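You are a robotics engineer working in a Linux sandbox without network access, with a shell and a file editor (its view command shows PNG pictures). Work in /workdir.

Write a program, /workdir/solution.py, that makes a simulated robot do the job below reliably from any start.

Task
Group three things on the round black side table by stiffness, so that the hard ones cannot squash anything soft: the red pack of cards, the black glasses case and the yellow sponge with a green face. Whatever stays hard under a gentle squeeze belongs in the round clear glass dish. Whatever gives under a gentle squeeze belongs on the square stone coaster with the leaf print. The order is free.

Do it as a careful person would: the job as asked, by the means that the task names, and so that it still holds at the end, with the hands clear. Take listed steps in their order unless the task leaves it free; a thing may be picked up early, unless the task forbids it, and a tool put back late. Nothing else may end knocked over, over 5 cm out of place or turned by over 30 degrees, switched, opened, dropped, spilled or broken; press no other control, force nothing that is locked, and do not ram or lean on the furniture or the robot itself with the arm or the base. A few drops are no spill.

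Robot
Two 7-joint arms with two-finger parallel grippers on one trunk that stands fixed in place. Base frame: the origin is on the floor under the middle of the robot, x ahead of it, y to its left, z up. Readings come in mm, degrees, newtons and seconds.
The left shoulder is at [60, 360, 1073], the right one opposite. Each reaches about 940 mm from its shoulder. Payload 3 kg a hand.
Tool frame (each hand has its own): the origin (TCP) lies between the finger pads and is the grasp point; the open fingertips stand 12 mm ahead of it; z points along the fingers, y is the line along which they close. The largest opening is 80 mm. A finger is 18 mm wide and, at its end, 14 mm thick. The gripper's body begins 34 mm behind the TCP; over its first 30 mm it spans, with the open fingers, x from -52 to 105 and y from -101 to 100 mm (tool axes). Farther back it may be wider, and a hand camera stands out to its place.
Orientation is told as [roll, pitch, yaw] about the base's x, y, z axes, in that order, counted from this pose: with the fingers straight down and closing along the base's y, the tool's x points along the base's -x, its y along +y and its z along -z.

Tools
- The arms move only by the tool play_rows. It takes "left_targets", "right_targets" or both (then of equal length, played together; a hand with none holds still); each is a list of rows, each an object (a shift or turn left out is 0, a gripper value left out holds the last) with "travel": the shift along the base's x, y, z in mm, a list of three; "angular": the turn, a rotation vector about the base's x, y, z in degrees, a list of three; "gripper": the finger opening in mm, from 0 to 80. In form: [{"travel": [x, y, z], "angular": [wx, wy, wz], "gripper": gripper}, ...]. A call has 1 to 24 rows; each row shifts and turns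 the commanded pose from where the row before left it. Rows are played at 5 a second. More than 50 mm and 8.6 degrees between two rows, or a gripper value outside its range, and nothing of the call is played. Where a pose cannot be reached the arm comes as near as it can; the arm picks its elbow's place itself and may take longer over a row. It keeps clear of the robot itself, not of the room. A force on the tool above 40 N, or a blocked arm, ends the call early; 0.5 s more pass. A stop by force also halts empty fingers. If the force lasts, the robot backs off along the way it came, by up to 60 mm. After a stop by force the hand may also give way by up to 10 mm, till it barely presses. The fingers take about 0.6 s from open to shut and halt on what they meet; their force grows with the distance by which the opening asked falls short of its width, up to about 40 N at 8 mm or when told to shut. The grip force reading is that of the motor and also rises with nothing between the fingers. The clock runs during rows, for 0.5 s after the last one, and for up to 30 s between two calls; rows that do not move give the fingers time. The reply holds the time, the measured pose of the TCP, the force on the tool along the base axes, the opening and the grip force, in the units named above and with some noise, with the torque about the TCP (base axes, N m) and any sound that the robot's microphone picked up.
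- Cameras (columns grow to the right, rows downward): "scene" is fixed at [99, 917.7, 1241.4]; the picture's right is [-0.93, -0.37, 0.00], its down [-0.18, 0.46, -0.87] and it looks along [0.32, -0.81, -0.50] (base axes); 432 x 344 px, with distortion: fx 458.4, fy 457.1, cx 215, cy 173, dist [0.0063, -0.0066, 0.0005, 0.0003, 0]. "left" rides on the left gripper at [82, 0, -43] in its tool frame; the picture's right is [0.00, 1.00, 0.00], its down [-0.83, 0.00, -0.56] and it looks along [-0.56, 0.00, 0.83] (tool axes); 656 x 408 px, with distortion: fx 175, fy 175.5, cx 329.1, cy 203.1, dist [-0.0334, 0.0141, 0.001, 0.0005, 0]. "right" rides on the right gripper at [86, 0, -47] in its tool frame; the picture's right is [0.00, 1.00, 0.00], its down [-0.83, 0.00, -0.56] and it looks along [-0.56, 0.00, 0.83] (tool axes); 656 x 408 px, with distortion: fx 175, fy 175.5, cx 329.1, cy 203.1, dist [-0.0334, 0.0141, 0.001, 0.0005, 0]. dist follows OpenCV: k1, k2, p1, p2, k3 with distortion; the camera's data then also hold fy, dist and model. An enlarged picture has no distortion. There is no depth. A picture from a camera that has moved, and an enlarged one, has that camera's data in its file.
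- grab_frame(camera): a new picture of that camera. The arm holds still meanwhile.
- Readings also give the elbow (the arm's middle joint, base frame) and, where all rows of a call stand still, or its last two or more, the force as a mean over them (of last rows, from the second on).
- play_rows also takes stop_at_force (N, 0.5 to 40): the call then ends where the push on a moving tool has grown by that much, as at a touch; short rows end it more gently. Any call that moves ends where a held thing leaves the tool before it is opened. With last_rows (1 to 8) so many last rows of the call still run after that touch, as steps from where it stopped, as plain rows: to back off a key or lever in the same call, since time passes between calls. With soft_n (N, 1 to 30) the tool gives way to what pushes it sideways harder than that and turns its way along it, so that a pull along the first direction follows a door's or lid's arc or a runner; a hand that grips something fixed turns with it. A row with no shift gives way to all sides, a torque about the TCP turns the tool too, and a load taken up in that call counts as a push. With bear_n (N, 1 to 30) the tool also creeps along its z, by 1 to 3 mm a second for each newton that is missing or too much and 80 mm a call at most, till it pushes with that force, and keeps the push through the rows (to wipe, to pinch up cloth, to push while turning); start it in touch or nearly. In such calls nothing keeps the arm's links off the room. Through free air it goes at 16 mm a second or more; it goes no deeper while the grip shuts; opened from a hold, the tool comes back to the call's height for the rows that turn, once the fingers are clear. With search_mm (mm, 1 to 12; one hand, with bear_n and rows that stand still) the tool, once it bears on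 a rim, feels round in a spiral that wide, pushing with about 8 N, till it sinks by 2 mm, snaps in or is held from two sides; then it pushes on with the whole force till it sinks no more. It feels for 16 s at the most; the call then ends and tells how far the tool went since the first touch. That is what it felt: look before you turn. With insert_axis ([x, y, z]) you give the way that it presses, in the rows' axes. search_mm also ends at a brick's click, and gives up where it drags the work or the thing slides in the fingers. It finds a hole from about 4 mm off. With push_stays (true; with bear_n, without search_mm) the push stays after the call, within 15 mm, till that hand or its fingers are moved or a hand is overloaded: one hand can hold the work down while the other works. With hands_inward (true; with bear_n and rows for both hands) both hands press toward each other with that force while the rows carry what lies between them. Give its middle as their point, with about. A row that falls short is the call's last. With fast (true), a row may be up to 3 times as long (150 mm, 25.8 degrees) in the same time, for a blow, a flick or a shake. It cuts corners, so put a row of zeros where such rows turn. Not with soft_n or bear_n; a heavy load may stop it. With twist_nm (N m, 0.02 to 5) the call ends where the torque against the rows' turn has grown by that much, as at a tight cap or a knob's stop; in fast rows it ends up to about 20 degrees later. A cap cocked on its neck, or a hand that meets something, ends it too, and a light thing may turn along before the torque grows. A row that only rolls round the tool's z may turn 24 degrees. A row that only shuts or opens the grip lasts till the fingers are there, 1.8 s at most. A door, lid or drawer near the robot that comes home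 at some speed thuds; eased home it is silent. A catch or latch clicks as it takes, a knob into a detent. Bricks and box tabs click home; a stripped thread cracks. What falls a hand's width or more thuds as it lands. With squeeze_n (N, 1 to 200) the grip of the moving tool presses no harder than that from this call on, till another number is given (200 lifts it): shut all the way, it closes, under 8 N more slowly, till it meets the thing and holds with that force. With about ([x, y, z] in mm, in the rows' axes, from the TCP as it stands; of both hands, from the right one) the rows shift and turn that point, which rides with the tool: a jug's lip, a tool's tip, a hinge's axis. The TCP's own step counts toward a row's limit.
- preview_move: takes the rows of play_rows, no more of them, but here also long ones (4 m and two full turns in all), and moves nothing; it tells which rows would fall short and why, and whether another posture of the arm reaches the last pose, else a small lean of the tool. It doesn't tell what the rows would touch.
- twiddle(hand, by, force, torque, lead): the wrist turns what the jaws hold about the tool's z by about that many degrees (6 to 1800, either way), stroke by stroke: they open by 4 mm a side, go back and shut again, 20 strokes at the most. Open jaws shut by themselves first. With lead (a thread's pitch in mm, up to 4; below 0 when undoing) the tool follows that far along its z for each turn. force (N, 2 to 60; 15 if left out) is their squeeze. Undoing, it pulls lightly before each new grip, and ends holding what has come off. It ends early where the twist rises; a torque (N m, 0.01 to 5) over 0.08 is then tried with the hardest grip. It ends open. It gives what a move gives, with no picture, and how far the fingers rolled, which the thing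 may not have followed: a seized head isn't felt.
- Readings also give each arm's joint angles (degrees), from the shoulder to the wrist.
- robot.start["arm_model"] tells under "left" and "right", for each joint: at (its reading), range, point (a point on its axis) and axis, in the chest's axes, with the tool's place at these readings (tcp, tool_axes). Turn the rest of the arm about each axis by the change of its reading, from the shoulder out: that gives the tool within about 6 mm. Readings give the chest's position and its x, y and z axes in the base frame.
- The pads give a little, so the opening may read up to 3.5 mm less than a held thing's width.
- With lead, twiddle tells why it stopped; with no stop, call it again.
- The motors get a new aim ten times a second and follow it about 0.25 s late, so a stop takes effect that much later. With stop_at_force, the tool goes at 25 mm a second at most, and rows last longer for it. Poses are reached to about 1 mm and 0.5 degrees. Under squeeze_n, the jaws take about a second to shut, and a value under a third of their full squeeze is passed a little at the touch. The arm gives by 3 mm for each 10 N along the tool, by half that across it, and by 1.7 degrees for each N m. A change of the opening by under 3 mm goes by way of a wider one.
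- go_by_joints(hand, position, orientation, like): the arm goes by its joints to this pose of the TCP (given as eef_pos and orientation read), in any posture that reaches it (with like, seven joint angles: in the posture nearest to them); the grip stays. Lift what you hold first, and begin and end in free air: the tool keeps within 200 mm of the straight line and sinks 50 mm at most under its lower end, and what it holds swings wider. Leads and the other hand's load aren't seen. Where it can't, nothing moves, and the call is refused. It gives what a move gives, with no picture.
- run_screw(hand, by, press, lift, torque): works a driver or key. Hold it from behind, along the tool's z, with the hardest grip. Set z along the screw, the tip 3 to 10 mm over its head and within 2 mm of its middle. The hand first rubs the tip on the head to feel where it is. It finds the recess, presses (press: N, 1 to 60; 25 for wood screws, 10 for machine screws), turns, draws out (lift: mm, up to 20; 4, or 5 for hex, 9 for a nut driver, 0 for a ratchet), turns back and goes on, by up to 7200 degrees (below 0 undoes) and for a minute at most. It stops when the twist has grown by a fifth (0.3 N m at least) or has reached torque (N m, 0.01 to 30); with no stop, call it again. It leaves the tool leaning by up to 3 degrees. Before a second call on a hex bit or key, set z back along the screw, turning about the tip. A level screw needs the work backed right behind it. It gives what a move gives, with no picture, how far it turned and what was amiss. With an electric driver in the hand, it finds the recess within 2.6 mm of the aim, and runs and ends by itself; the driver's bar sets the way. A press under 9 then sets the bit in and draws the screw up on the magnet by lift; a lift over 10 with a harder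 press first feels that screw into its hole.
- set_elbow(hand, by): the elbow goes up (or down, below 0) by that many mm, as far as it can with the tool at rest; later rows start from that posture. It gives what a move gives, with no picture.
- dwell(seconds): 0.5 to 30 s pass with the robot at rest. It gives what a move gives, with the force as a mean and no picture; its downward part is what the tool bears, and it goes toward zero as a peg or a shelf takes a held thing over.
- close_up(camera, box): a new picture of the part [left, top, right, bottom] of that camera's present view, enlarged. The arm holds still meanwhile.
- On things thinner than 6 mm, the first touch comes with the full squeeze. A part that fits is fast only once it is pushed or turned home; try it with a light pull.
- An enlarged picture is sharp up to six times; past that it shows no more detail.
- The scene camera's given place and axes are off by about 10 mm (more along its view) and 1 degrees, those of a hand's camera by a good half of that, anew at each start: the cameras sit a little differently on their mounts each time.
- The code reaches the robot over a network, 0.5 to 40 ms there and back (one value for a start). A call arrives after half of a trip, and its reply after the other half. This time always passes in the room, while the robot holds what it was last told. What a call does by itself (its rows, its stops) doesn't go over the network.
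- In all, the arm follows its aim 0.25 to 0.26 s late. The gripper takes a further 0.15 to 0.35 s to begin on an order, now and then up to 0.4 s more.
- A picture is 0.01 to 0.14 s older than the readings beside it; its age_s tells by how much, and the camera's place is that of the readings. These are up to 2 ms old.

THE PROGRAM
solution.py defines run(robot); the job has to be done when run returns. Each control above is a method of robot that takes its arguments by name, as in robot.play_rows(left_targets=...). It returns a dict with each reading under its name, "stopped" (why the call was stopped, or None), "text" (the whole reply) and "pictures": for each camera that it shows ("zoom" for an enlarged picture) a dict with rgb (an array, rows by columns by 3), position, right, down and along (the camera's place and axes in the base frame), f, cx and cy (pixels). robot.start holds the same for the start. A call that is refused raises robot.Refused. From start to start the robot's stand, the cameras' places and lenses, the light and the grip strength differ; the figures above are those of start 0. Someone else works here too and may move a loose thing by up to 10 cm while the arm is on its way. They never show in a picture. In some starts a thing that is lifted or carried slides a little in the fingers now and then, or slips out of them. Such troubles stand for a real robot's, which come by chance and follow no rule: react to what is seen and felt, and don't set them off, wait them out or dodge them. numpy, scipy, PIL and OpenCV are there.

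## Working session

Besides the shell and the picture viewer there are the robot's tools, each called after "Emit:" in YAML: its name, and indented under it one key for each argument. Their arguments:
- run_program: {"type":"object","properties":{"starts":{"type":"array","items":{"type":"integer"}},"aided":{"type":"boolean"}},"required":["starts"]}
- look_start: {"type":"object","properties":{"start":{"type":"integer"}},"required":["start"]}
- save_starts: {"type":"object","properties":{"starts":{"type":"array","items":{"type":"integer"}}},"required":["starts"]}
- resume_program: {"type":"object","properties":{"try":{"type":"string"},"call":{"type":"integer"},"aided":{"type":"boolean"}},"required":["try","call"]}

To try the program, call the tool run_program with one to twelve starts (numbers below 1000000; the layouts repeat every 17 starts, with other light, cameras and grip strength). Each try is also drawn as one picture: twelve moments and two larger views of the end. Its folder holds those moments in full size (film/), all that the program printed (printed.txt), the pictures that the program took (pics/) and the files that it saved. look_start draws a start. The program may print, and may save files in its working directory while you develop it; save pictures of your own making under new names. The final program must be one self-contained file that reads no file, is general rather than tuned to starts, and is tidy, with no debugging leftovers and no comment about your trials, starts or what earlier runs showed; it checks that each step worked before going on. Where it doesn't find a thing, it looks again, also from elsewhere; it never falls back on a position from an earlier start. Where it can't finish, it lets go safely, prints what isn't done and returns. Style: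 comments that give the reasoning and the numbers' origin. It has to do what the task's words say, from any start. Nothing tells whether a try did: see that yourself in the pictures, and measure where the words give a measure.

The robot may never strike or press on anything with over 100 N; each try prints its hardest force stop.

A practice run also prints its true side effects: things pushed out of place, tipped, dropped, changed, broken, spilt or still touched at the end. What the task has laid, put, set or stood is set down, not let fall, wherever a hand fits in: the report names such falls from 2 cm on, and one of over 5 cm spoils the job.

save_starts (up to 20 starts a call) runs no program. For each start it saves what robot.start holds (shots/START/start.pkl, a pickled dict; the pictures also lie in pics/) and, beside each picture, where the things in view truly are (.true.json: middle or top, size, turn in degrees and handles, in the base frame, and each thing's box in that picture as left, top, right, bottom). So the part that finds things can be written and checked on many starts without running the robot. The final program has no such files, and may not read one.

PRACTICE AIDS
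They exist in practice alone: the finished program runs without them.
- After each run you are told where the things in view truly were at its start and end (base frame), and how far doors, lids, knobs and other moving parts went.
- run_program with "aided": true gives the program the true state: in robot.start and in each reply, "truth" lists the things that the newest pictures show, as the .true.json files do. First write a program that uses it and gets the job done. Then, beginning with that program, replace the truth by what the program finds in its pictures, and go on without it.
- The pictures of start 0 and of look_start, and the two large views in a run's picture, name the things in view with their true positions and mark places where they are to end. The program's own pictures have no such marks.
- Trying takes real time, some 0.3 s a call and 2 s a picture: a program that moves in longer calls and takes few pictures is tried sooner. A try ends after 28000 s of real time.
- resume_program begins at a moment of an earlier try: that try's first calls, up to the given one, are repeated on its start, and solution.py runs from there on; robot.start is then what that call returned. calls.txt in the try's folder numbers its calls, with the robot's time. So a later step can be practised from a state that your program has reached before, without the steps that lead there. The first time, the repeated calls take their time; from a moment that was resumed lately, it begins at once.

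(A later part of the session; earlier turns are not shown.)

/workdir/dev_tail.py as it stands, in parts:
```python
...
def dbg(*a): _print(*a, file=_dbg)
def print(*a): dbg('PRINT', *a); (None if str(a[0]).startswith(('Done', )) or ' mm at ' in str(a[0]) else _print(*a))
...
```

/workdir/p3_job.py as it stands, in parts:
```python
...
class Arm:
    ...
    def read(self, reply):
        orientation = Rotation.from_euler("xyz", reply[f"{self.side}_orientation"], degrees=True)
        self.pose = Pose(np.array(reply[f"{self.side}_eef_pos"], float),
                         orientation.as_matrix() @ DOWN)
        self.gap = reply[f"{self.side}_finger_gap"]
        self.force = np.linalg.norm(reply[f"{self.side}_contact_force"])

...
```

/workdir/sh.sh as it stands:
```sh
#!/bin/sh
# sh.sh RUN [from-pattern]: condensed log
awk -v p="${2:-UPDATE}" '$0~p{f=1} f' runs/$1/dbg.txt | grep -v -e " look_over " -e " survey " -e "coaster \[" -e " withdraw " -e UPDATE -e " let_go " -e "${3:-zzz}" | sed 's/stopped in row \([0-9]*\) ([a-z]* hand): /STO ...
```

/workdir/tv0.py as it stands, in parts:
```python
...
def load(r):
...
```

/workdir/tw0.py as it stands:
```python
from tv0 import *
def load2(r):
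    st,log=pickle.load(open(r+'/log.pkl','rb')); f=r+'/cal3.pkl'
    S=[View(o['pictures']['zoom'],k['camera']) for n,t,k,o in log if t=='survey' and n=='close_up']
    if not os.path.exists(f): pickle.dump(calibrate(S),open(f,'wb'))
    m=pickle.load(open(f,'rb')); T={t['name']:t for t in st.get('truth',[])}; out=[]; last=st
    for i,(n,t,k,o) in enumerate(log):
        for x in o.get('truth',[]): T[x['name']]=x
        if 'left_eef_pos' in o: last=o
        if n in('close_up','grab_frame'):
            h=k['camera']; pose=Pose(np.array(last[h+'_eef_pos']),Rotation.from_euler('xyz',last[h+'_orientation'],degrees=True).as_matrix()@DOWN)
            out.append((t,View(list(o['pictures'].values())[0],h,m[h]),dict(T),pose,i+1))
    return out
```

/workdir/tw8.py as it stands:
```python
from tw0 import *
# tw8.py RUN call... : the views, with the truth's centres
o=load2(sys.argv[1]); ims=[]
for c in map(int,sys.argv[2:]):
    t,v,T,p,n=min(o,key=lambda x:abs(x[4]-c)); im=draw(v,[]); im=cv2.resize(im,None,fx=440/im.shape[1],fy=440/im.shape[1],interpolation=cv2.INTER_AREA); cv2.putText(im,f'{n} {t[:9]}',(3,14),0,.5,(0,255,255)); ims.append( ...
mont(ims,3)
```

Emit:
run_program:
  starts: [40,51,53,55,56,57,58,59,60,61,62,63]
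  aided: true

```text
start 40: the program ran to its end; ended at 348 s after 175 calls; force stops 0; side effects: none; picture: runs/023_start40/film.png
truly, at the start (base frame, mm): sponge middle [473.0, 94.0, 557.0]; stone coaster middle [465.0, -76.0, 540.0], turned -163.0 degrees; pack of cards middle [583.0, -95.0, 544.0], turned -45.0 degrees; glass dish middle [473.0, 94.0, 557.0], turned -160.0 degrees; glasses case middle [647.0, 32.0, 555.0], turned -105.0 degrees; lattice cushion middle [959.0, 140.0, 617.0]; plain lumbar cushion middle [997.0, 26.0, 844.0]
truly, at the end (base frame, mm): sponge middle [465.0, -74.0, 561.0]; stone coaster middle [465.0, -76.0, 540.0], turned -163.0 degrees; pack of cards middle [501.0, 72.0, 556.0], turned -41.0 degrees; glass dish middle [475.0, 92.0, 557.0], turned -160.0 degrees; glasses case middle [457.0, 107.0, 569.0], turned -130.0 degrees
The sponge needs another try: the way is blocked, or the stone coaster has moved.
The glasses case needs another try: it isn't where it was seen.
The glasses case needs another try: test drop.

start 51: the program ran to its end; ended at 283 s after 148 calls; force stops 0; side effects: none; picture: runs/023_start51/film.png
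truly, at the start (base frame, mm): sponge middle [473.0, 94.0, 557.0]; stone coaster middle [465.0, -76.0, 540.0], turned -163.0 degrees; pack of cards middle [583.0, -95.0, 544.0], turned -45.0 degrees; glass dish middle [473.0, 94.0, 557.0], turned -160.0 degrees; glasses case middle [647.0, 32.0, 555.0], turned -105.0 degrees; lattice cushion middle [959.0, 140.0, 617.0]; plain lumbar cushion middle [997.0, 26.0, 844.0]
truly, at the end (base frame, mm): sponge middle [461.0, -77.0, 561.0]; stone coaster middle [465.0, -76.0, 540.0], turned -163.0 degrees; pack of cards middle [457.0, 121.0, 556.0], turned -61.0 degrees; glass dish middle [472.0, 95.0, 557.0], turned -160.0 degrees; glasses case middle [491.0, 70.0, 572.0], turned -150.0 degrees
The pack of cards needs another try: it isn't where it was seen.
The glasses case needs another try: test drop.

start 53: the program ran to its end; ended at 883 s after 445 calls; force stops 0; side effects: card deck was dropped, not set down; pack of cards was let fall 7 cm into its place; glasses case was let fall 4 cm into its place; picture: runs/023_start53/film.png
truly, at the start (base frame, mm): sponge middle [544.0, 94.0, 557.0]; stone coaster middle [535.0, -76.0, 540.0], turned -163.0 degrees; pack of cards middle [654.0, -95.0, 544.0], turned -45.0 degrees; glass dish middle [544.0, 94.0, 557.0], turned -160.0 degrees; glasses case middle [718.0, 32.0, 555.0], turned -105.0 degrees
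truly, at the end (base frame, mm): sponge middle [535.0, -82.0, 561.0]; stone coaster middle [535.0, -80.0, 540.0], turned -167.0 degrees; pack of cards middle [572.0, 23.0, 556.0], turned 99.0 degrees; glass dish middle [565.0, 56.0, 557.0], turned -148.0 degrees; glasses case middle [725.0, 32.0, 566.0], turned -82.0 degrees
The pack of cards needs another try: it slipped out of the fingers.
The pack of cards needs another try: the fingers closed to 37 mm, not 18.
The pack of cards needs another try: it isn't where it was seen.
The pack of cards needs another try: the fingers closed to 38 mm, not 18.
The pack of cards lies too tight to grip: sliding it clear.
The pack of cards needs another try: the fingers closed to 30 mm, not 18.
The pack of cards needs another try: the fingers closed to 40 mm, not 18.
The pack of cards lies too tight to grip: sliding it clear.
The glasses case lies too tight to grip: sliding it clear.
The glasses case lies too tight to grip: sliding it clear.
The glasses case lies too tight to grip: sliding it clear.
The glasses case needs another try: test drop.
The glasses case needs another try: test drop.
The glasses case needs another try: the arm didn't get there.
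The pack of cards needs another try: test drop.
The glasses case needs another try: the arm didn't get there.
The glasses case lies too tight to grip: sliding it clear.
The glasses case needs another try: the arm didn't get there.
The glasses case needs another try: the arm didn't get there.
NOT DONE: the glasses case has not been set down in its place.

start 55: the program ran to its end; ended at 271 s after 136 calls; force stops 0; side effects: none; picture: runs/023_start55/film.png
truly, at the start (base frame, mm): sponge middle [508.0, 129.0, 557.0]; stone coaster middle [500.0, -40.0, 540.0], turned -163.0 degrees; pack of cards middle [619.0, -60.0, 544.0], turned -45.0 degrees; glass dish middle [508.0, 129.0, 557.0], turned -160.0 degrees; glasses case middle [682.0, 67.0, 555.0], turned -105.0 degrees
truly, at the end (base frame, mm): sponge middle [502.0, -40.0, 561.0]; stone coaster middle [500.0, -40.0, 540.0], turned -163.0 degrees; pack of cards middle [481.0, 150.0, 558.0], turned -40.0 degrees; glass dish middle [511.0, 128.0, 557.0], turned -160.0 degrees; glasses case middle [526.0, 112.0, 573.0], turned -134.0 degrees
The glasses case needs another try: test drop.

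start 56: the program ran to its end; ended at 350 s after 178 calls; force stops 0; side effects: none; picture: runs/023_start56/film.png
truly, at the start (base frame, mm): sponge middle [544.0, 94.0, 557.0]; stone coaster middle [535.0, -76.0, 540.0], turned -163.0 degrees; pack of cards middle [654.0, -95.0, 544.0], turned -45.0 degrees; glass dish middle [544.0, 94.0, 557.0], turned -160.0 degrees; glasses case middle [718.0, 32.0, 555.0], turned -105.0 degrees
truly, at the end (base frame, mm): sponge middle [532.0, -75.0, 561.0]; stone coaster middle [535.0, -76.0, 540.0], turned -163.0 degrees; pack of cards middle [522.0, 122.0, 558.0], turned -49.0 degrees; glass dish middle [545.0, 93.0, 557.0], turned -160.0 degrees; glasses case middle [561.0, 73.0, 569.0], turned -139.0 degrees
The glasses case needs another try: test drop.
The glasses case lies too tight to grip: sliding it clear.
The glasses case needs another try: test drop.

start 57: the program ran to its end; ended at 417 s after 208 calls; force stops 0; side effects: glasses case was dropped, not set down; glasses case was let fall 10 cm into its place; picture: runs/023_start57/film.png
truly, at the start (base frame, mm): sponge middle [473.0, 94.0, 557.0]; stone coaster middle [465.0, -76.0, 540.0], turned -163.0 degrees; pack of cards middle [583.0, -95.0, 544.0], turned -45.0 degrees; glass dish middle [473.0, 94.0, 557.0], turned -160.0 degrees; glasses case middle [647.0, 32.0, 555.0], turned -105.0 degrees
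truly, at the end (base frame, mm): sponge middle [465.0, -74.0, 561.0]; stone coaster middle [465.0, -76.0, 540.0], turned -163.0 degrees; pack of cards middle [440.0, 112.0, 574.0], turned -71.0 degrees; glass dish middle [473.0, 94.0, 557.0], turned -160.0 degrees; glasses case middle [489.0, 76.0, 565.0], turned 41.0 degrees
The pack of cards needs another try: test drop.
The glasses case needs another try: test drop.
The glasses case needs another try: the arm didn't get there.
The glasses case needs another try: test drop.

start 58: the program ran to its end; ended at 453 s after 245 calls; force stops 0; side effects: none; picture: runs/023_start58/film.png
truly, at the start (base frame, mm): sponge middle [508.0, 129.0, 557.0]; stone coaster middle [500.0, -40.0, 540.0], turned -163.0 degrees; pack of cards middle [619.0, -60.0, 544.0], turned -45.0 degrees; glass dish middle [508.0, 129.0, 557.0], turned -160.0 degrees; glasses case middle [682.0, 67.0, 555.0], turned -105.0 degrees
truly, at the end (base frame, mm): sponge middle [497.0, -42.0, 561.0]; stone coaster middle [500.0, -40.0, 540.0], turned -163.0 degrees; pack of cards middle [480.0, 145.0, 556.0], turned -28.0 degrees; glass dish middle [508.0, 129.0, 557.0], turned -160.0 degrees; glasses case middle [536.0, 115.0, 571.0], turned -116.0 degrees
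The pack of cards needs another try: it isn't where it was seen.
The pack of cards needs another try: it isn't where it was seen.
The pack of cards needs another try: test drop.
The pack of cards needs another try: it slipped out of the fingers.
The pack of cards needs another try: it slipped out of the fingers.
The glasses case needs another try: test drop.

start 59: the program ran to its end; ended at 470 s after 248 calls; force stops 0; side effects: card deck was dropped, not set down; pack of cards was let fall 6 cm into its place; picture: runs/023_start59/film.png
truly, at the start (base frame, mm): sponge middle [544.0, 94.0, 557.0]; stone coaster middle [535.0, -76.0, 540.0], turned -163.0 degrees; pack of cards middle [654.0, -95.0, 544.0], turned -45.0 degrees; glass dish middle [544.0, 94.0, 557.0], turned -160.0 degrees; glasses case middle [718.0, 32.0, 555.0], turned -105.0 degrees
truly, at the end (base frame, mm): sponge middle [534.0, -77.0, 561.0]; stone coaster middle [535.0, -76.0, 540.0], turned -163.0 degrees; pack of cards middle [581.0, 79.0, 556.0], turned -20.0 degrees; glass dish middle [551.0, 90.0, 557.0], turned -162.0 degrees; glasses case middle [527.0, 107.0, 572.0], turned -118.0 degrees
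The sponge needs another try: the way is blocked, or the stone coaster has moved.
The pack of cards needs another try: test drop.
The pack of cards needs another try: test drop.
The pack of cards needs another try: it slipped out of the fingers.
The pack of cards needs another try: it isn't where it was seen.
The pack of cards needs another try: the grip didn't hold.

start 60: the program ran to its end; ended at 367 s after 202 calls; force stops 0; side effects: card deck was dropped, not set down; pack of cards was let fall 7 cm into its place; picture: runs/023_start60/film.png
truly, at the start (base frame, mm): sponge middle [508.0, 129.0, 557.0]; stone coaster middle [500.0, -40.0, 540.0], turned -163.0 degrees; pack of cards middle [619.0, -60.0, 544.0], turned -45.0 degrees; glass dish middle [508.0, 129.0, 557.0], turned -160.0 degrees; glasses case middle [682.0, 67.0, 555.0], turned -105.0 degrees
truly, at the end (base frame, mm): sponge middle [501.0, -40.0, 561.0]; stone coaster middle [500.0, -40.0, 540.0], turned -163.0 degrees; pack of cards middle [542.0, 130.0, 556.0], turned 4.0 degrees; glass dish middle [509.0, 129.0, 557.0], turned -160.0 degrees; glasses case middle [480.0, 131.0, 571.0], turned -89.0 degrees
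The pack of cards needs another try: it isn't where it was seen.
The pack of cards needs another try: test drop.
The pack of cards needs another try: test drop.
The pack of cards needs another try: test drop.

start 61: the program ran to its end; ended at 364 s after 189 calls; force stops 0; side effects: none; picture: runs/023_start61/film.png
truly, at the start (base frame, mm): sponge middle [544.0, 94.0, 557.0]; stone coaster middle [535.0, -76.0, 540.0], turned -163.0 degrees; pack of cards middle [654.0, -95.0, 544.0], turned -45.0 degrees; glass dish middle [544.0, 94.0, 557.0], turned -160.0 degrees; glasses case middle [718.0, 32.0, 555.0], turned -105.0 degrees
truly, at the end (base frame, mm): sponge middle [535.0, -75.0, 561.0]; stone coaster middle [535.0, -76.0, 540.0], turned -163.0 degrees; pack of cards middle [573.0, 92.0, 557.0], turned 0.0 degrees; glass dish middle [538.0, 94.0, 557.0], turned -161.0 degrees; glasses case middle [512.0, 94.0, 570.0], turned -89.0 degrees
The pack of cards needs another try: test drop.
The pack of cards needs another try: it isn't where it was seen.
The glasses case needs another try: test drop.
The glasses case needs another try: the fingers met something on the way down.

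start 62: the program ran to its end; ended at 483 s after 256 calls; force stops 0; side effects: pack of cards was let fall 5 cm into its place; picture: runs/023_start62/film.png
truly, at the start (base frame, mm): sponge middle [508.0, 129.0, 557.0]; stone coaster middle [500.0, -40.0, 540.0], turned -163.0 degrees; pack of cards middle [619.0, -60.0, 544.0], turned -45.0 degrees; glass dish middle [508.0, 129.0, 557.0], turned -160.0 degrees; glasses case middle [682.0, 67.0, 555.0], turned -105.0 degrees
truly, at the end (base frame, mm): sponge middle [501.0, -39.0, 561.0]; stone coaster middle [500.0, -40.0, 540.0], turned -163.0 degrees; pack of cards middle [532.0, 103.0, 556.0], turned -46.0 degrees; glass dish middle [510.0, 127.0, 557.0], turned -159.0 degrees; glasses case middle [495.0, 139.0, 570.0], turned -134.0 degrees
The sponge needs another try: the way is blocked, or the stone coaster has moved.
The pack of cards needs another try: it slipped out of the fingers.
The pack of cards needs another try: no arm can get at it.
The pack of cards needs another try: test drop.
The pack of cards needs another try: test drop.
The glasses case needs another try: test drop.

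start 63: the program ran to its end; ended at 333 s after 185 calls; force stops 0; side effects: card deck was dropped, not set down; pack of cards was let fall 6 cm into its place; picture: runs/023_start63/film.png
truly, at the start (base frame, mm): sponge middle [544.0, 94.0, 557.0]; stone coaster middle [535.0, -76.0, 540.0], turned -163.0 degrees; pack of cards middle [654.0, -95.0, 544.0], turned -45.0 degrees; glass dish middle [544.0, 94.0, 557.0], turned -160.0 degrees; glasses case middle [718.0, 32.0, 555.0], turned -105.0 degrees
truly, at the end (base frame, mm): sponge middle [535.0, -75.0, 561.0]; stone coaster middle [535.0, -76.0, 540.0], turned -163.0 degrees; pack of cards middle [545.0, 57.0, 558.0], turned -91.0 degrees; glass dish middle [544.0, 94.0, 557.0], turned -160.0 degrees; glasses case middle [541.0, 110.0, 569.0], turned 0.0 degrees
The pack of cards needs another try: test drop.
The pack of cards needs another try: test drop.
The pack of cards needs another try: test drop.
```

```bash
cd /workdir && ls runs/023_start60; cat > tz0.py <<'E'
import pickle,sys,numpy as np,re
# story of each hard thing: releases and where it truly lay afterwards
for r in sys.argv[1:]:
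    print('==',r)
    L=open(f'runs/{r}/dbg.txt').read().split('\n'); st,log=pickle.load(open(f'runs/{r}/log.pkl','rb')); out=[]
    def after(call,name):
        T={}
        for n,t,k,o in log[:call]:
            for x in o.get('truth',[]): T[x['name']]=x
        for n,t,k,o in log[call:]:
            for x in o.get('truth',[]): T[x['name']]=x
            if t=='look_over' and n=='close_up': break
        x=T[name]; return f"-> r{np.linalg.norm((np.array(x['centre'])-T['glass dish']['centre'])[:2]):.0f} z{x['centre'][2]:.0f} t{x.get('tilt')}"
    call=0;name=None;z=0
    for l in L:
        m=re.match(r'\s+(\d+) \w+ ?(pack of cards|glasses case|sponge)? [lr] \[(.*?)\]',l)
        if m: call=int(m[1]); name=m[2] or name; z=float(m[3].split()[2])
        if name=='sponge': continue
        if l.startswith('PRINT') and ('test drop' in l or 'slipped' in l or 'hold' in l): print('  ',call,name[:4],l.split('try: ')[1][:12],'z',z,after(call,name))
        if l.startswith('TOUCH'): print('  ',call,name[:4],'SET',l.split()[2],'z',z,after(call,name))
E
python tz0.py 023_start{57,58,59,60,61,62,63,40,51,55,56}
```

```text
calls.txt
dbg.txt
film
film.png
log.pkl
pics
printed.txt
solution.py
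== 023_start57
   64 pack test drop. z 653.9 -> r158 z568 t90
   92 pack SET -1.4 z 583.8 -> r36 z574 t90
   119 glas test drop. z 676.2 -> r75 z588 t27
   167 glas test drop. z 708.8 -> r21 z564 t9
   195 glas SET -5.5 z 577.9 -> r24 z565 t10
== 023_start58
   99 pack test drop. z 653.3 -> r178 z549 t5
   125 pack it slipped o z 623.4 -> r57 z567 t34
   150 pack it slipped o z 632.8 -> r60 z568 t36
   178 pack SET 2.4 z 573.8 -> r31 z556 t10
   205 glas test drop. z 652.3 -> r31 z571 t54
   232 glas SET 15.0 z 606.8 -> r31 z571 t20
== 023_start59
   93 pack test drop. z 652.3 -> r48 z569 t20
   123 pack test drop. z 660.6 -> r8 z550 t0
   146 pack it slipped o z 622.7 -> r11 z550 t0
   183 pack the grip did z 576.2 -> r13 z550 t0
   209 pack SET 2.2 z 573.6 -> r32 z556 t9
   235 glas SET 11.9 z 592.4 -> r29 z572 t18
== 023_start60
   81 pack test drop. z 654.3 -> r159 z566 t23
   110 pack test drop. z 664.3 -> r6 z550 t0
   139 pack test drop. z 657.9 -> r14 z550 t0
   165 pack SET -1.9 z 571.5 -> r32 z556 t9
   190 glas SET 2.5 z 578.4 -> r29 z571 t12
== 023_start61
   65 pack test drop. z 653.4 -> r12 z550 t0
   108 pack SET 0.6 z 565.4 -> r37 z558 t14
   134 glas test drop. z 646.8 -> r16 z570 t49
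   177 glas SET 1.7 z 584.7 -> r26 z570 t18
== 023_start62
   89 pack it slipped o z 623.5 -> r219 z544 t0
   130 pack test drop. z 650.9 -> r109 z588 t11
   159 pack test drop. z 653.8 -> r20 z555 t6
   188 pack SET 12.8 z 581.3 -> r31 z555 t9
   215 glas test drop. z 647.5 -> r19 z572 t53
   243 glas SET -5.3 z 570.5 -> r19 z570 t45
== 023_start63
   64 pack test drop. z 652.7 -> r10 z550 t0
   94 pack test drop. z 655.1 -> r18 z554 t6
   122 pack test drop. z 654.7 -> r7 z550 t0
   148 pack SET -0.6 z 567.4 -> r37 z558 t14
   173 glas SET -0.0 z 573.5 -> r16 z569 t27
== 023_start40
   92 pack SET -1.9 z 565.4 -> r39 z559 t15
   134 glas test drop. z 647.7 -> r14 z569 t48
   162 glas SET 2.5 z 575.9 -> r23 z569 t31
== 023_start51
   80 pack SET 8.0 z 575.8 -> r31 z556 t9
   104 glas test drop. z 618.5 -> r81 z593 t31
   135 glas SET 1.7 z 579.4 -> r31 z572 t7
== 023_start55
   63 pack SET -1.9 z 566.2 -> r37 z558 t14
   90 glas test drop. z 652.8 -> r148 z566 t83
   123 glas SET -0.9 z 583.0 -> r22 z573 t78
== 023_start56
   63 pack SET 0.7 z 567.4 -> r38 z559 t15
   92 glas test drop. z 651.1 -> r152 z555 t15
   137 glas test drop. z 651.4 -> r17 z569 t154
   165 glas SET -0.3 z 578.1 -> r26 z569 t179
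```

```bash
cd /workdir && for r in 012_start29 013_start23 014_start25; do echo "== $r: $(wc -l < runs/$r/solution.py) lines; $(tail -n 2 runs/$r/calls.txt | tr '\n' '|' | cut -c1-200)"; done; head -c 600 runs/013_start23/solution.py; echo; cat > tz0.py <<'E'
import pickle,sys,numpy as np,re
# story of each hard thing: releases and where it truly lay afterwards
for r in sys.argv[1:]:
    L=open(f'runs/{r}/dbg.txt').read().split('\n'); st,log=pickle.load(open(f'runs/{r}/log.pkl','rb')); out=[]
    def after(call,name):
        T={}
        for n,t,k,o in log[:call]:
            for x in o.get('truth',[]): T[x['name']]=x
        for n,t,k,o in log[call:]:
            for x in o.get('truth',[]): T[x['name']]=x
            if t=='look_over' and n=='close_up': break
        return T[name],T['glass dish']
    call=0;name=None;z=0
    for l in L:
        m=re.match(r'\s+(\d+) \w+ ?(pack of cards|glasses case|sponge)? [lr] \[(.*?)\]',l)
        if m: call=int(m[1]); name=m[2] or name; z=float(m[3].split()[2])
        if l.startswith('PRINT') and ('test drop' in l or 'slipped' in l):
            x,d=after(call,name); e,_=after(len(log),name); c=np.array(x['centre']); z0=z-30*('test' in l)
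            if np.linalg.norm((c-d['centre'])[:2])<100: out.append(f"{name[:4]} {'test' if 'test' in l else 'SLIP'} fell {z0-c[2]:.0f} r{np.linalg.norm((c-d['centre'])[:2]):.0f} t{x.get('tilt')} end{np.linalg.norm(c-e['centre']):.0f}")
    if out: print(r,' | '.join(out))
E
python tz0.py $(cd runs; ls -d 009_* 010_* 016_* 017_* 023_*)
```

```text
== 012_start29: 2 lines; 88 161.5 s play_rows|89 163.0 s dwell|
== 013_start23: 2 lines; 107 191.1 s play_rows|108 192.6 s dwell|
== 014_start25: 2 lines; 106 187.9 s play_rows|107 189.4 s dwell|
def run(robot):
    robot.dwell(seconds=1)

016_start41 spon test fell 57 r26 tNone end144 | glas test fell 50 r21 t159 end15 | glas SLIP fell 55 r21 t158 end12
016_start44 spon test fell 43 r59 tNone end112 | pack test fell 32 r89 t0 end126 | pack test fell 71 r13 t0 end54
016_start46 pack test fell 71 r11 t0 end28
017_start40 glas test fell 48 r17 t48 end2
017_start45 pack test fell 64 r27 t148 end41
017_start49 pack test fell 33 r92 t0 end67 | glas test fell 43 r35 t69 end19
017_start50 glas test fell 48 r27 t27 end19
017_start51 glas test fell 48 r21 t90 end5
017_start52 glas test fell 49 r19 t46 end8
017_start53 glas test fell 47 r19 t43 end1
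017_start54 pack test fell 73 r18 t4 end21
017_start56 glas test fell 50 r18 t40 end0
023_start40 glas test fell 49 r14 t48 end8
023_start51 glas test fell -4 r81 t31 end66
023_start53 pack test fell 99 r8 t180 end29
023_start56 glas test fell 52 r17 t154 end13
023_start57 glas test fell 58 r75 t27 end58 | glas test fell 115 r21 t9 end4
023_start58 pack SLIP fell 56 r57 t34 end88 | pack SLIP fell 65 r60 t36 end91 | glas test fell 51 r31 t54 end3
023_start59 pack test fell 53 r48 t20 end45 | pack test fell 81 r8 t0 end39 | pack SLIP fell 73 r11 t0 end36
023_start60 pack test fell 84 r6 t0 end38 | pack test fell 78 r14 t0 end21
023_start61 pack test fell 73 r12 t0 end19 | glas test fell 47 r16 t49 end16
023_start62 pack test fell 69 r20 t6 end22 | glas test fell 46 r19 t53 end6
023_start63 pack test fell 73 r10 t0 end28 | pack test fell 71 r18 t6 end52 | pack test fell 75 r7 t0 end31
```

```bash
cd /workdir && show(){ echo "== $1"; awk -v a=$2 -v b=$3 '$1+0>=a && $1+0<=b' runs/$1/dbg.txt | grep -v "look_over" | sed 's/stopped in row \([0-9]*\) ([a-z]* hand): /STOP /; s/glasses case/case/; s/pack of cards/cards/; s/  */ /g' | cut -c1-112; }; show 023_start61 60 69; show 023_start61 100 113; show 023_start63 117 126;  show 023_start63 141 153
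```

```text
== 023_start61
 60 transport cards r [653.8 -98.7 562.8] [ 0. 0. 45.] gap 65.7 F [0.6, 0.2, -0.4] t 130.4 
 61 transport cards r [653.5 -99.4 622.3] [ 0. 0. 45.] gap 65.7 F [1.1, -0.3, -0.8] t 131.7 
 62 transport cards r [602.2 39.5 624.4] [-12. -1. 78.] gap 65.7 F [0.0, 0.0, -1.5] t 134.1 
 63 transport cards r [602.3 39.3 624.4] [-12. -1. 78.] gap 79.7 F [-0.2, -0.6, -0.4] t 136.8 
 64 transport cards r [603.8 38.4 653.5] [-12. -1. 78.] gap 79.7 F [0.3, 0.5, -0.1] t 137.7 
 65 transport cards r [603.8 38.3 653.4] [-12. -1. 78.] gap 0.1 F [-0.5, -1.0, 0.2] t 141.4 25 
 66 let_go r [603.8 38.3 653.4] [-12. -1. 78.] gap 0.1 F [0.3, 0.4, -0.2] t 143.5 
 67 withdraw r [603.8 38.3 653.4] [-12. -1. 78.] gap 80.1 F [0.0, -1.7, 0.7] t 145.0 
 68 withdraw r [601.6 40. 665.3] [-12. -1. 78.] gap 80.1 F [0.4, -0.2, -0.6] t 146.2 
 69 withdraw r [601.7 40. 665.3] [-12. -1. 78.] gap 80.1 F [0.0, 0.2, -0.7] t 147.3 
== 023_start61
 100 squeeze cards l [553.9 92.5 556.2] [ 0. -0. -107.] gap 66.1 F [-0.4, -0.9, 0.1] t 198.3 2 
 101 squeeze cards l [553.9 92.5 556.2] [ 0. -0. -107.] gap 66.1 F [-0.8, 0.5, 0.4] t 200.0 5 
 102 squeeze cards l [553.9 92.5 556.2] [ 0. -0. -107.] gap 66.1 F [-0.9, 0.4, -0.6] t 201.7 8 
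 103 squeeze cards l [553.9 92.5 556.2] [ 0. -0. -107.] gap 66.0 F [-0.1, 0.1, 0.5] t 203.0 25 
 104 transport cards l [555.2 92.4 568.6] [ 0. -0. -107.] gap 66.0 F [-1.2, 0.3, -1.2] t 204.8 
 105 transport cards l [551.3 91.2 619.6] [ 0. -0. -107.] gap 66.0 F [-0.7, 0.2, -0.5] t 206.1 
 106 transport cards l [578.7 94.2 617.9] [ 16. -0. -90.] gap 66.0 F [-0.7, -0.9, -1.0] t 207.8 
 108 set_down l [578.8 93.7 565.4] [ 16. -0. -90.] gap 66.0 F [1.0, -0.4, 0.3] t 211.4 STOP the force on the too
 109 withdraw l [578.8 93.8 566.7] [ 16. 0. -90.] gap 73.7 F [-0.2, -0.1, 2.3] t 212.8 
 110 withdraw l [575.7 93.5 578. ] [ 16. 0. -90.] gap 73.7 F [-0.7, 0.2, -0.1] t 213.9 
 111 withdraw l [575.7 93.6 578. ] [ 16. 0. -90.] gap 79.9 F [0.0, 0.9, -0.1] t 215.2 
 112 withdraw l [565.4 95.5 614.1] [ 16. 0. -90.] gap 79.9 F [-0.5, -0.3, -0.7] t 216.7 
 113 withdraw l [566.4 94.2 665.7] [ 16. 0. -90.] gap 79.9 F [0.9, 0.0, 0.2] t 217.8 
== 023_start63
 117 transport cards l [530.6 106.4 574.2] [ 5. 0. 10.] gap 65.8 F [-0.5, -0.3, -1.0] t 225.9 
 118 transport cards l [530.6 105.4 624.8] [ 5. 0. 11.] gap 65.8 F [0.2, -1.1, 0.0] t 227.2 
 119 transport cards l [535.8 85.4 624.1] [-4. 1. 6.] gap 65.8 F [0.0, -0.4, -0.9] t 228.4 
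 120 transport cards l [535.6 85.4 624.4] [-4. 1. 6.] gap 79.8 F [0.2, 0.0, 0.1] t 231.1 
 121 transport cards l [535.8 85.5 654.6] [-4. 1. 6.] gap 79.8 F [0.0, -0.9, -0.3] t 232.1 
 122 transport cards l [535.8 85.4 654.7] [-4. 1. 6.] gap 0.0 F [0.2, -0.5, -1.0] t 233.8 25 
 123 let_go l [535.8 85.5 654.7] [-4. 1. 6.] gap 0.0 F [0.9, -0.7, -0.3] t 235.9 
 124 withdraw l [535.8 85.5 654.7] [-4. 1. 6.] gap 79.6 F [1.2, -0.1, 0.8] t 237.3 
 125 withdraw l [535.3 86.5 666. ] [-4. 1. 6.] gap 79.6 F [-0.8, 0.2, 0.7] t 238.4 
 126 withdraw l [535.4 86.6 666. ] [-4. 1. 6.] gap 79.6 F [-0.3, 0.0, 0.1] t 239.6 
== 023_start63
 141 squeeze cards l [542.7 86.2 558.3] [ 0. 0. 12.] gap 66.3 F [-0.3, 0.6, -1.0] t 261.5 5 
 142 squeeze cards l [542.7 86.2 558.3] [ 0. 0. 12.] gap 66.3 F [-0.2, 0.1, -0.3] t 263.3 8 
 143 squeeze cards l [542.7 86.2 558.3] [ 0. 0. 12.] gap 65.7 F [0.1, -0.4, 0.2] t 264.6 25 
 144 transport cards l [543.2 86.5 570.1] [ 0. 0. 12.] gap 65.7 F [0.1, 0.1, -0.8] t 266.5 
 145 transport cards l [543.1 86.8 621.3] [ 0. 0. 12.] gap 65.7 F [1.1, 0.3, -0.3] t 267.8 
 146 transport cards l [542.9 56.8 622.7] [-16. 0. 0.] gap 65.7 F [-0.6, -0.6, -1.4] t 269.4 
 148 set_down l [542. 57.2 567.4] [-16. 0. 0.] gap 65.7 F [-0.1, 0.8, 0.0] t 273.2 STOP the force on the tool ch
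 149 withdraw l [542. 57.2 567.4] [-16. 0. 0.] gap 74.6 F [0.1, 0.1, 0.7] t 274.9 
 150 withdraw l [542. 60.7 578.6] [-16. 0. 0.] gap 74.6 F [0.1, -0.2, 0.6] t 276.1 
 151 withdraw l [541.8 60.7 579.7] [-16. 0. 0.] gap 79.8 F [0.4, -0.6, -0.2] t 277.6 
 152 withdraw l [542.1 70.8 615.3] [-16. 0. 0.] gap 79.8 F [-0.4, 0.0, -1.2] t 279.2 
 153 withdraw l [542.2 70.7 666.9] [-16. 0. 0.] gap 79.8 F [0.4, 0.0, -0.2] t 280.3 
```

```bash
cd /workdir; ./sh.sh 023_start53 "slipped" "sponge \[" | grep -v "gap 80\|gap 79\|slide_clear.*gap [23].*\] $\| transport " | sed 's/ F \[.*\]//; s/needs another try//' | cut -c1-118 | awk '/^ (case|glass dish)/{k=$1" "int($3/4)" "int($4/4); if(seen[k]++) next} 1' | head -90
```

```text
PRINT The cards : it slipped out of the fingers.
 cards [627. 6.6 571.2] yaw 56 tilt 45 sup 0.71 ERR [-0. 0.6 -0.8] true yaw -24.0 tilt 45
 case [717. 32.2 558.8] yaw 75 tilt 0 sup 0.81 ERR [-2. 0.2 3.8] true yaw -105.0 tilt 1
 glass dish [543.6 94.7 579.8] yaw -3 tilt 0 sup 0.82 ERR [-0.4 0.7 0.8] true yaw -160.0 tilt 0
GRASP [632.6 25.1 585.5] True cards [626.2 8.3 571.2] yaw 56 tilt 45 sup 0.74 ERR [-0.8 2.3 -0.8] true yaw -24.0 tilt 
 83 squeeze cards l [632.8 23.6 586.7] [ 21. 12. -124.] gap 36.7 2 
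PRINT The cards : the fingers closed to 37 mm, not 18.
 cards [630.5 1.5 572.9] yaw 54 tilt 39 sup 0.63 ERR [-0.5 0.5 -2.1] true yaw -22.0 tilt 52
 case [722.2 31.2 555.8] yaw 77 tilt 0 sup 0.83 ERR [0.2 0.2 0.8] true yaw -102.0 tilt 1
 glass dish [551.2 87.8 579.8] yaw -4 tilt 0 sup 0.86 ERR [0.2 0.8 0.8] true yaw -159.0 tilt 0
INJECT shift cards [43. 27.8 0. ]
PRINT The cards : it isn't where it was seen.
 cards [630.7 1.5 573.3] yaw 54 tilt 39 sup 0.65 ERR [-0.3 0.5 -1.7] true yaw -22.0 tilt 52
GRASP [632.5 13.5 582.2] True cards [628.9 4.2 573.3] yaw 53 tilt 39 sup 0.61 ERR [-2.1 3.2 -1.7] true yaw -22.0 tilt 
 121 squeeze cards l [631.8 14. 582.1] [ 22. 3. -132.] gap 37.9 2 
PRINT The cards : the fingers closed to 38 mm, not 18.
 cards [633.1 -1.9 577.7] yaw 51 tilt 22 sup 0.84 ERR [-0.9 0.1 2.7] true yaw -21.0 tilt 68
 case [720.4 32.3 561.6] yaw 79 tilt 18 sup 0.83 ERR [2.4 0.3 6.6] true yaw -99.0 tilt 15
 glass dish [555.9 82.3 579.8] yaw -7 tilt 0 sup 0.88 ERR [-0.1 1.3 0.8] true yaw -158.0 tilt 0
PRINT The cards lies too tight to grip: sliding it clear.
 140 slide_clear cards r [647.8 24.8 625.9] [ -9. -0. 141.] gap 30.1 STOP the force on the tool changed by as much a
 cards [629.2 -37.6 569.8] yaw 46 tilt 3 sup 0.90 ERR [-0.8 1.4 1.8] true yaw -41.0 tilt 90
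GRASP [640.3 -16.2 578.3] True cards [631.8 -35.5 569.8] yaw 47 tilt 3 sup 0.84 ERR [1.8 3.5 1.8] true yaw -41.0 tilt 
 157 squeeze cards r [640.5 -15.7 580. ] [ 8. -1. 47.] gap 29.6 2 
PRINT The cards : the fingers closed to 30 mm, not 18.
 cards [627. -36.5 569.8] yaw 49 tilt 3 sup 0.80 ERR [1. 0.5 1.8] true yaw 139.0 tilt 93
 glass dish [567.5 66.7 579.8] yaw 1 tilt 0 sup 0.88 ERR [0.5 0.7 0.8] true yaw -157.0 tilt 0
INJECT shift glass dish [10.5 46.9 0. ]
GRASP [627.3 -37.7 577.1] True cards [627.1 -37.5 569.8] yaw 49 tilt 3 sup 0.89 ERR [ 1.1 -0.5 1.8] true yaw 139.0 til
 178 squeeze cards r [626.2 -36. 576.6] [ 3. -1. 49.] gap 40.4 2 
PRINT The cards : the fingers closed to 40 mm, not 18.
 cards [633.9 -39.4 569.8] yaw 31 tilt 3 sup 0.80 ERR [ 0.9 -0.4 1.8] true yaw 120.0 tilt 93
 glass dish [571.2 54.9 579.8] yaw -2 tilt 0 sup 0.90 ERR [0.2 0.9 0.8] true yaw -150.0 tilt 0
PRINT The cards lies too tight to grip: sliding it clear.
 197 slide_clear cards r [634. -41. 613.9] [ -1. -0. 121.] gap 29.9 STOP the force on the tool changed by as much 
 cards [652. -90.8 545. ] yaw 11 tilt 0 sup 0.84 ERR [1. 0.2 1. ] true yaw 100.0 tilt 180
PRINT The case lies too tight to grip: sliding it clear.
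 211 slide_clear case l [729.5 30.8 589.2] [ 0. -20. -7.] gap 29.8 STOP the force on the tool changed by as much as 
 cards [651.9 -90.6 545. ] yaw 11 tilt 0 sup 0.85 ERR [0.9 0.4 1. ] true yaw 100.0 tilt 180
 case [735.9 8.8 555.8] yaw 99 tilt 0 sup 0.86 ERR [-0.1 0.8 0.8] true yaw -80.0 tilt 1
PRINT The case lies too tight to grip: sliding it clear.
 225 slide_clear case r [735.3 9. 589. ] [ 0. -20. 9.] gap 28.7 STOP the force on the tool changed by as much as was
 cards [651.7 -90.5 545. ] yaw 11 tilt 0 sup 0.85 ERR [0.7 0.5 1. ] true yaw 100.0 tilt 180
 case [735.1 -7.3 554.6] yaw 102 tilt 23 sup 0.86 ERR [ 0.1 0.7 -0.4] true yaw -78.0 tilt 15
PRINT The case lies too tight to grip: sliding it clear.
 240 slide_clear case r [735.5 -8. 588.9] [ -0. -20. 12.] gap 30.4 STOP the force on the tool changed by as much as 
 cards [652.2 -90.6 545. ] yaw 11 tilt 0 sup 0.83 ERR [1.2 0.4 1. ] true yaw 100.0 tilt 180
 case [728.7 -22.6 555.9] yaw 103 tilt 18 sup 0.87 ERR [0.7 0.4 0.9] true yaw -77.0 tilt 15
GRASP [720.9 -26. 559.9] True case [727.4 -23.4 555.9] yaw 104 tilt 18 sup 0.99 ERR [-0.6 -0.4 0.9] true yaw -77.0 til
 257 squeeze case r [719.6 -27.4 560.8] [ -8. -10. 106.] gap 71.2 2 
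 258 squeeze case r [719.6 -27.4 560.8] [ -8. -10. 106.] gap 71.2 5 
 259 squeeze case r [719.6 -27.4 560.8] [ -8. -10. 106.] gap 71.2 8 
PRINT The case stays hard: 71 mm at 2 N, 71 mm at 8 N.
 260 squeeze case r [720.6 -27.6 560.8] [ -8. -10. 106.] gap 69.4 25 
INJECT drop at 0.32
PRINT The case : test drop.
 cards [651.9 -90.8 545. ] yaw 10 tilt 0 sup 0.87 ERR [0.9 1.2 1. ] true yaw 100.0 tilt 180
GRASP [710.9 -14.6 559. ] True case [712.6 8.1 555.6] yaw 103 tilt 4 sup 0.90 ERR [ 0.6 -0.9 0.6] true yaw -76.0 tilt 
 286 squeeze case r [711. -17. 559.7] [ 10. 21. -74.] gap 68.7 2 
 287 squeeze case r [711. -17. 559.7] [ 10. 21. -74.] gap 69.1 5 
 288 squeeze case r [711. -17. 559.7] [ 10. 21. -74.] gap 69.1 8 
 289 squeeze case r [710.9 -17. 559.7] [ 10. 21. -74.] gap 66.7 25 
INJECT drop at 0.29
PRINT The case : test drop.
 cards [652.1 -90.7 545. ] yaw 11 tilt 0 sup 0.86 ERR [1.1 1.3 1. ] true yaw 100.0 tilt 180
 case [726.2 32.2 566. ] yaw -82 tilt 10 sup 0.89 ERR [1.2 0.2 0. ] true yaw -82.0 tilt 83
 glass dish [565.1 56.7 579.8] yaw -12 tilt 0 sup 0.91 ERR [0.1 0.7 0.8] true yaw -148.0 tilt 0
PRINT The case : the arm didn't get there.
 cards [651.8 -90.7 545. ] yaw 11 tilt 0 sup 0.85 ERR [0.8 1.3 1. ] true yaw 100.0 tilt 180
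GRASP [652.3 -91.7 551. ] True cards [652.3 -91.7 545. ] yaw 10 tilt 0 sup 0.96 ERR [1.3 0.3 1. ] true yaw 100.0 tilt 
 331 squeeze cards r [652.3 -90.8 550.7] [ 0. -0. 10.] gap 66.0 2 
 332 squeeze cards r [652.3 -90.8 550.7] [ 0. -0. 10.] gap 66.0 5 
 333 squeeze cards r [652.3 -90.8 550.7] [ 0. -0. 10.] gap 66.0 8 
 334 squeeze cards r [652.3 -90.8 550.7] [ 0. -0. 10.] gap 65.8 25 
INJECT drop at 0.68
PRINT The cards : test drop.
 cards [571.6 51.9 551.5] yaw 14 tilt 0 sup 0.84 ERR [0.6 0.9 1.5] true yaw 104.0 tilt 180
GRASP [571. 53. 557.5] True cards [571.1 51.9 551.5] yaw 14 tilt 0 sup 0.95 ERR [0.1 0.9 1.5] true yaw 104.0 tilt 180
 365 squeeze cards l [569.2 53.5 557.1] [ 0. 0. 14.] gap 66.2 2 
 366 squeeze cards l [569.1 53.5 557.1] [ 0. 0. 14.] gap 66.2 5 
 367 squeeze cards l [569.1 53.5 557.1] [ 0. 0. 14.] gap 66.1 8 
 368 squeeze cards l [569.1 53.5 557.1] [ 0. 0. 14.] gap 65.7 25 
PLACE True glass dish [565.4 56.4 579.8] yaw -13 tilt 0 sup 0.92 ERR [0.4 0.4 0.8] true yaw -148.0 tilt 0
 373 set_down l [570.5 21.6 572.7] [-16. 0. 10.] gap 65.4 STOP the force on the tool changed by as much as was asked
TOUCH early 6.5 planned [570.8 22. 566.2]
 cards [572.4 23.9 556.9] yaw 9 tilt 12 sup 0.84 ERR [0.4 0.9 0.9] true yaw 99.0 tilt 169
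 case [723.9 31.2 566.7] yaw -81 tilt 0 sup 0.81 ERR [-1.1 -0.8 0.7] true yaw -82.0 tilt 83
PRINT The case : the arm didn't get there.
 cards [572.4 23.9 556.9] yaw 9 tilt 12 sup 0.86 ERR [0.4 0.9 0.9] true yaw 99.0 tilt 169
PRINT The case lies too tight to grip: sliding it clear.
```

```bash
cd /workdir && export OMP_NUM_THREADS=1 && python - <<'E'
import pickle
for r in ('023_start53','023_start57'):
    st,log=pickle.load(open(f'runs/{r}/log.pkl','rb'))
    for i,(n,t,k,o) in enumerate(log):
        for l in o['text'].split('\n'):
            if 'out of reach' in l:
                h=l.split()[0]; print(r,i+1,t[:14],h,o[h+'_eef_pos'],o[h+'_orientation'],o[h+'_joint angles'],l[-88:])
E
python tw8.py runs/023_start53 72 90 110 150 200 260
```

```text
023_start53 278 look_over left [632.8, 7.2, 763.4] [10.9, 6.9, 42.3] [163.9, -97.0, -94.6, 77.2, -86.6, 92.9, 103.0]  (row 5: joint 1, 2 at its end (1 is at the shoulder); short by 22.0 mm and 5.0 degrees)
023_start53 307 look_over left [631.5, 8.8, 761.9] [11.2, 6.9, 42.1] [163.9, -95.7, -96.2, 77.4, -85.0, 92.0, 102.9] w 5 (row 5: joint 1 at its end (1 is at the shoulder); short by 20.0 mm and 5.0 degrees)
023_start53 312 approach glass left [717.9, 40.3, 637.0] [10.4, -5.7, -81.8] [163.7, -98.7, -114.1, 70.7, -99.1, 55.2, -20.5] 2 (row 2: joint 1, 2 at its end (1 is at the shoulder); short by 7.0 mm and 4.0 degrees)
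023_start53 323 look_over left [631.0, 6.8, 762.9] [10.6, 6.9, 42.3] [163.7, -95.5, -96.4, 77.9, -84.9, 91.3, 103.3] w 5 (row 5: joint 1 at its end (1 is at the shoulder); short by 21.0 mm and 5.0 degrees)
023_start53 352 look_over left [630.2, 6.8, 762.7] [11.0, 7.0, 42.6] [163.6, -98.2, -93.5, 77.6, -87.8, 93.9, 103.6]  (row 5: joint 1, 2 at its end (1 is at the shoulder); short by 19.0 mm and 5.0 degrees)
023_start53 383 look_over left [632.7, 6.6, 763.9] [10.8, 6.6, 42.2] [163.8, -98.7, -92.7, 77.4, -89.1, 94.4, 103.2]  (row 5: joint 1, 2 at its end (1 is at the shoulder); short by 21.0 mm and 5.0 degrees)
023_start53 386 approach glass left [707.1, 9.8, 693.2] [15.0, 0.0, -81.2] [163.9, -98.5, -105.2, 76.8, -110.3, 69.2, -13.8]  (row 1: joint 1, 2 at its end (1 is at the shoulder); short by 21.0 mm and 0.0 degrees)
023_start53 397 look_over left [632.8, 6.1, 763.9] [10.6, 6.7, 42.3] [163.7, -98.5, -93.0, 77.4, -88.7, 94.0, 103.3]  (row 5: joint 1, 2 at its end (1 is at the shoulder); short by 22.0 mm and 5.0 degrees)
023_start53 401 slide_clear gl left [717.6, 30.6, 683.6] [0.1, -9.9, 8.4] [163.9, -98.8, -105.6, 72.6, -103.8, 69.0, 69.8]  (row 1: joint 1, 2 at its end (1 is at the shoulder); short by 12.0 mm and 0.0 degrees)
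023_start53 402 slide_clear gl left [715.3, 33.1, 672.6] [-0.3, -10.1, 8.4] [163.5, -99.5, -106.3, 72.7, -104.5, 67.7, 70.1] 4 (row 4: joint 1, 2 at its end (1 is at the shoulder); short by 5.0 mm and 0.0 degrees)
023_start53 409 look_over left [631.9, 6.3, 762.2] [10.7, 6.6, 42.4] [163.7, -98.8, -92.9, 77.5, -89.0, 94.1, 103.5]  (row 5: joint 1, 2 at its end (1 is at the shoulder); short by 21.0 mm and 5.0 degrees)
023_start53 412 approach glass left [715.9, 33.5, 641.9] [4.8, -10.2, -81.7] [163.7, -98.8, -113.8, 69.3, -89.8, 53.4, -26.6] 2 (row 2: joint 1, 2 at its end (1 is at the shoulder); short by 5.0 mm and 0.0 degrees)
023_start53 416 approach glass left [723.5, 44.7, 637.2] [5.4, -9.8, -82.3] [164.1, -97.9, -115.9, 68.0, -87.9, 51.9, -28.4] 1 (row 1: joint 1, 2 at its end (1 is at the shoulder); short by 8.0 mm and 0.0 degrees)
023_start53 427 look_over left [630.1, 7.1, 763.5] [10.8, 6.9, 42.4] [163.7, -94.8, -97.2, 78.0, -83.9, 90.9, 103.4] w 5 (row 5: joint 1 at its end (1 is at the shoulder); short by 21.0 mm and 5.0 degrees)
023_start53 432 approach glass left [719.5, 36.3, 635.5] [8.8, -9.5, -83.2] [163.7, -98.6, -115.4, 69.8, -93.9, 50.9, -24.7] 1 (row 1: joint 1, 2 at its end (1 is at the shoulder); short by 6.0 mm and 2.0 degrees)
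023_start53 443 look_over left [632.7, 6.3, 763.6] [10.9, 6.6, 42.6] [163.9, -98.6, -92.8, 77.2, -88.8, 94.4, 103.6]  (row 5: joint 1, 2 at its end (1 is at the shoulder); short by 22.0 mm and 5.0 degrees)
023_start57 136 approach glass left [506.9, 71.4, 667.7] [7.2, 27.6, 165.6] [42.4, 53.7, -9.9, 131.0, -7.1, -32.8, -150.8] w 1 (row 1: joint 6 at its end (1 is at the shoulder); short by 10.0 mm and 3.0 degrees)
```

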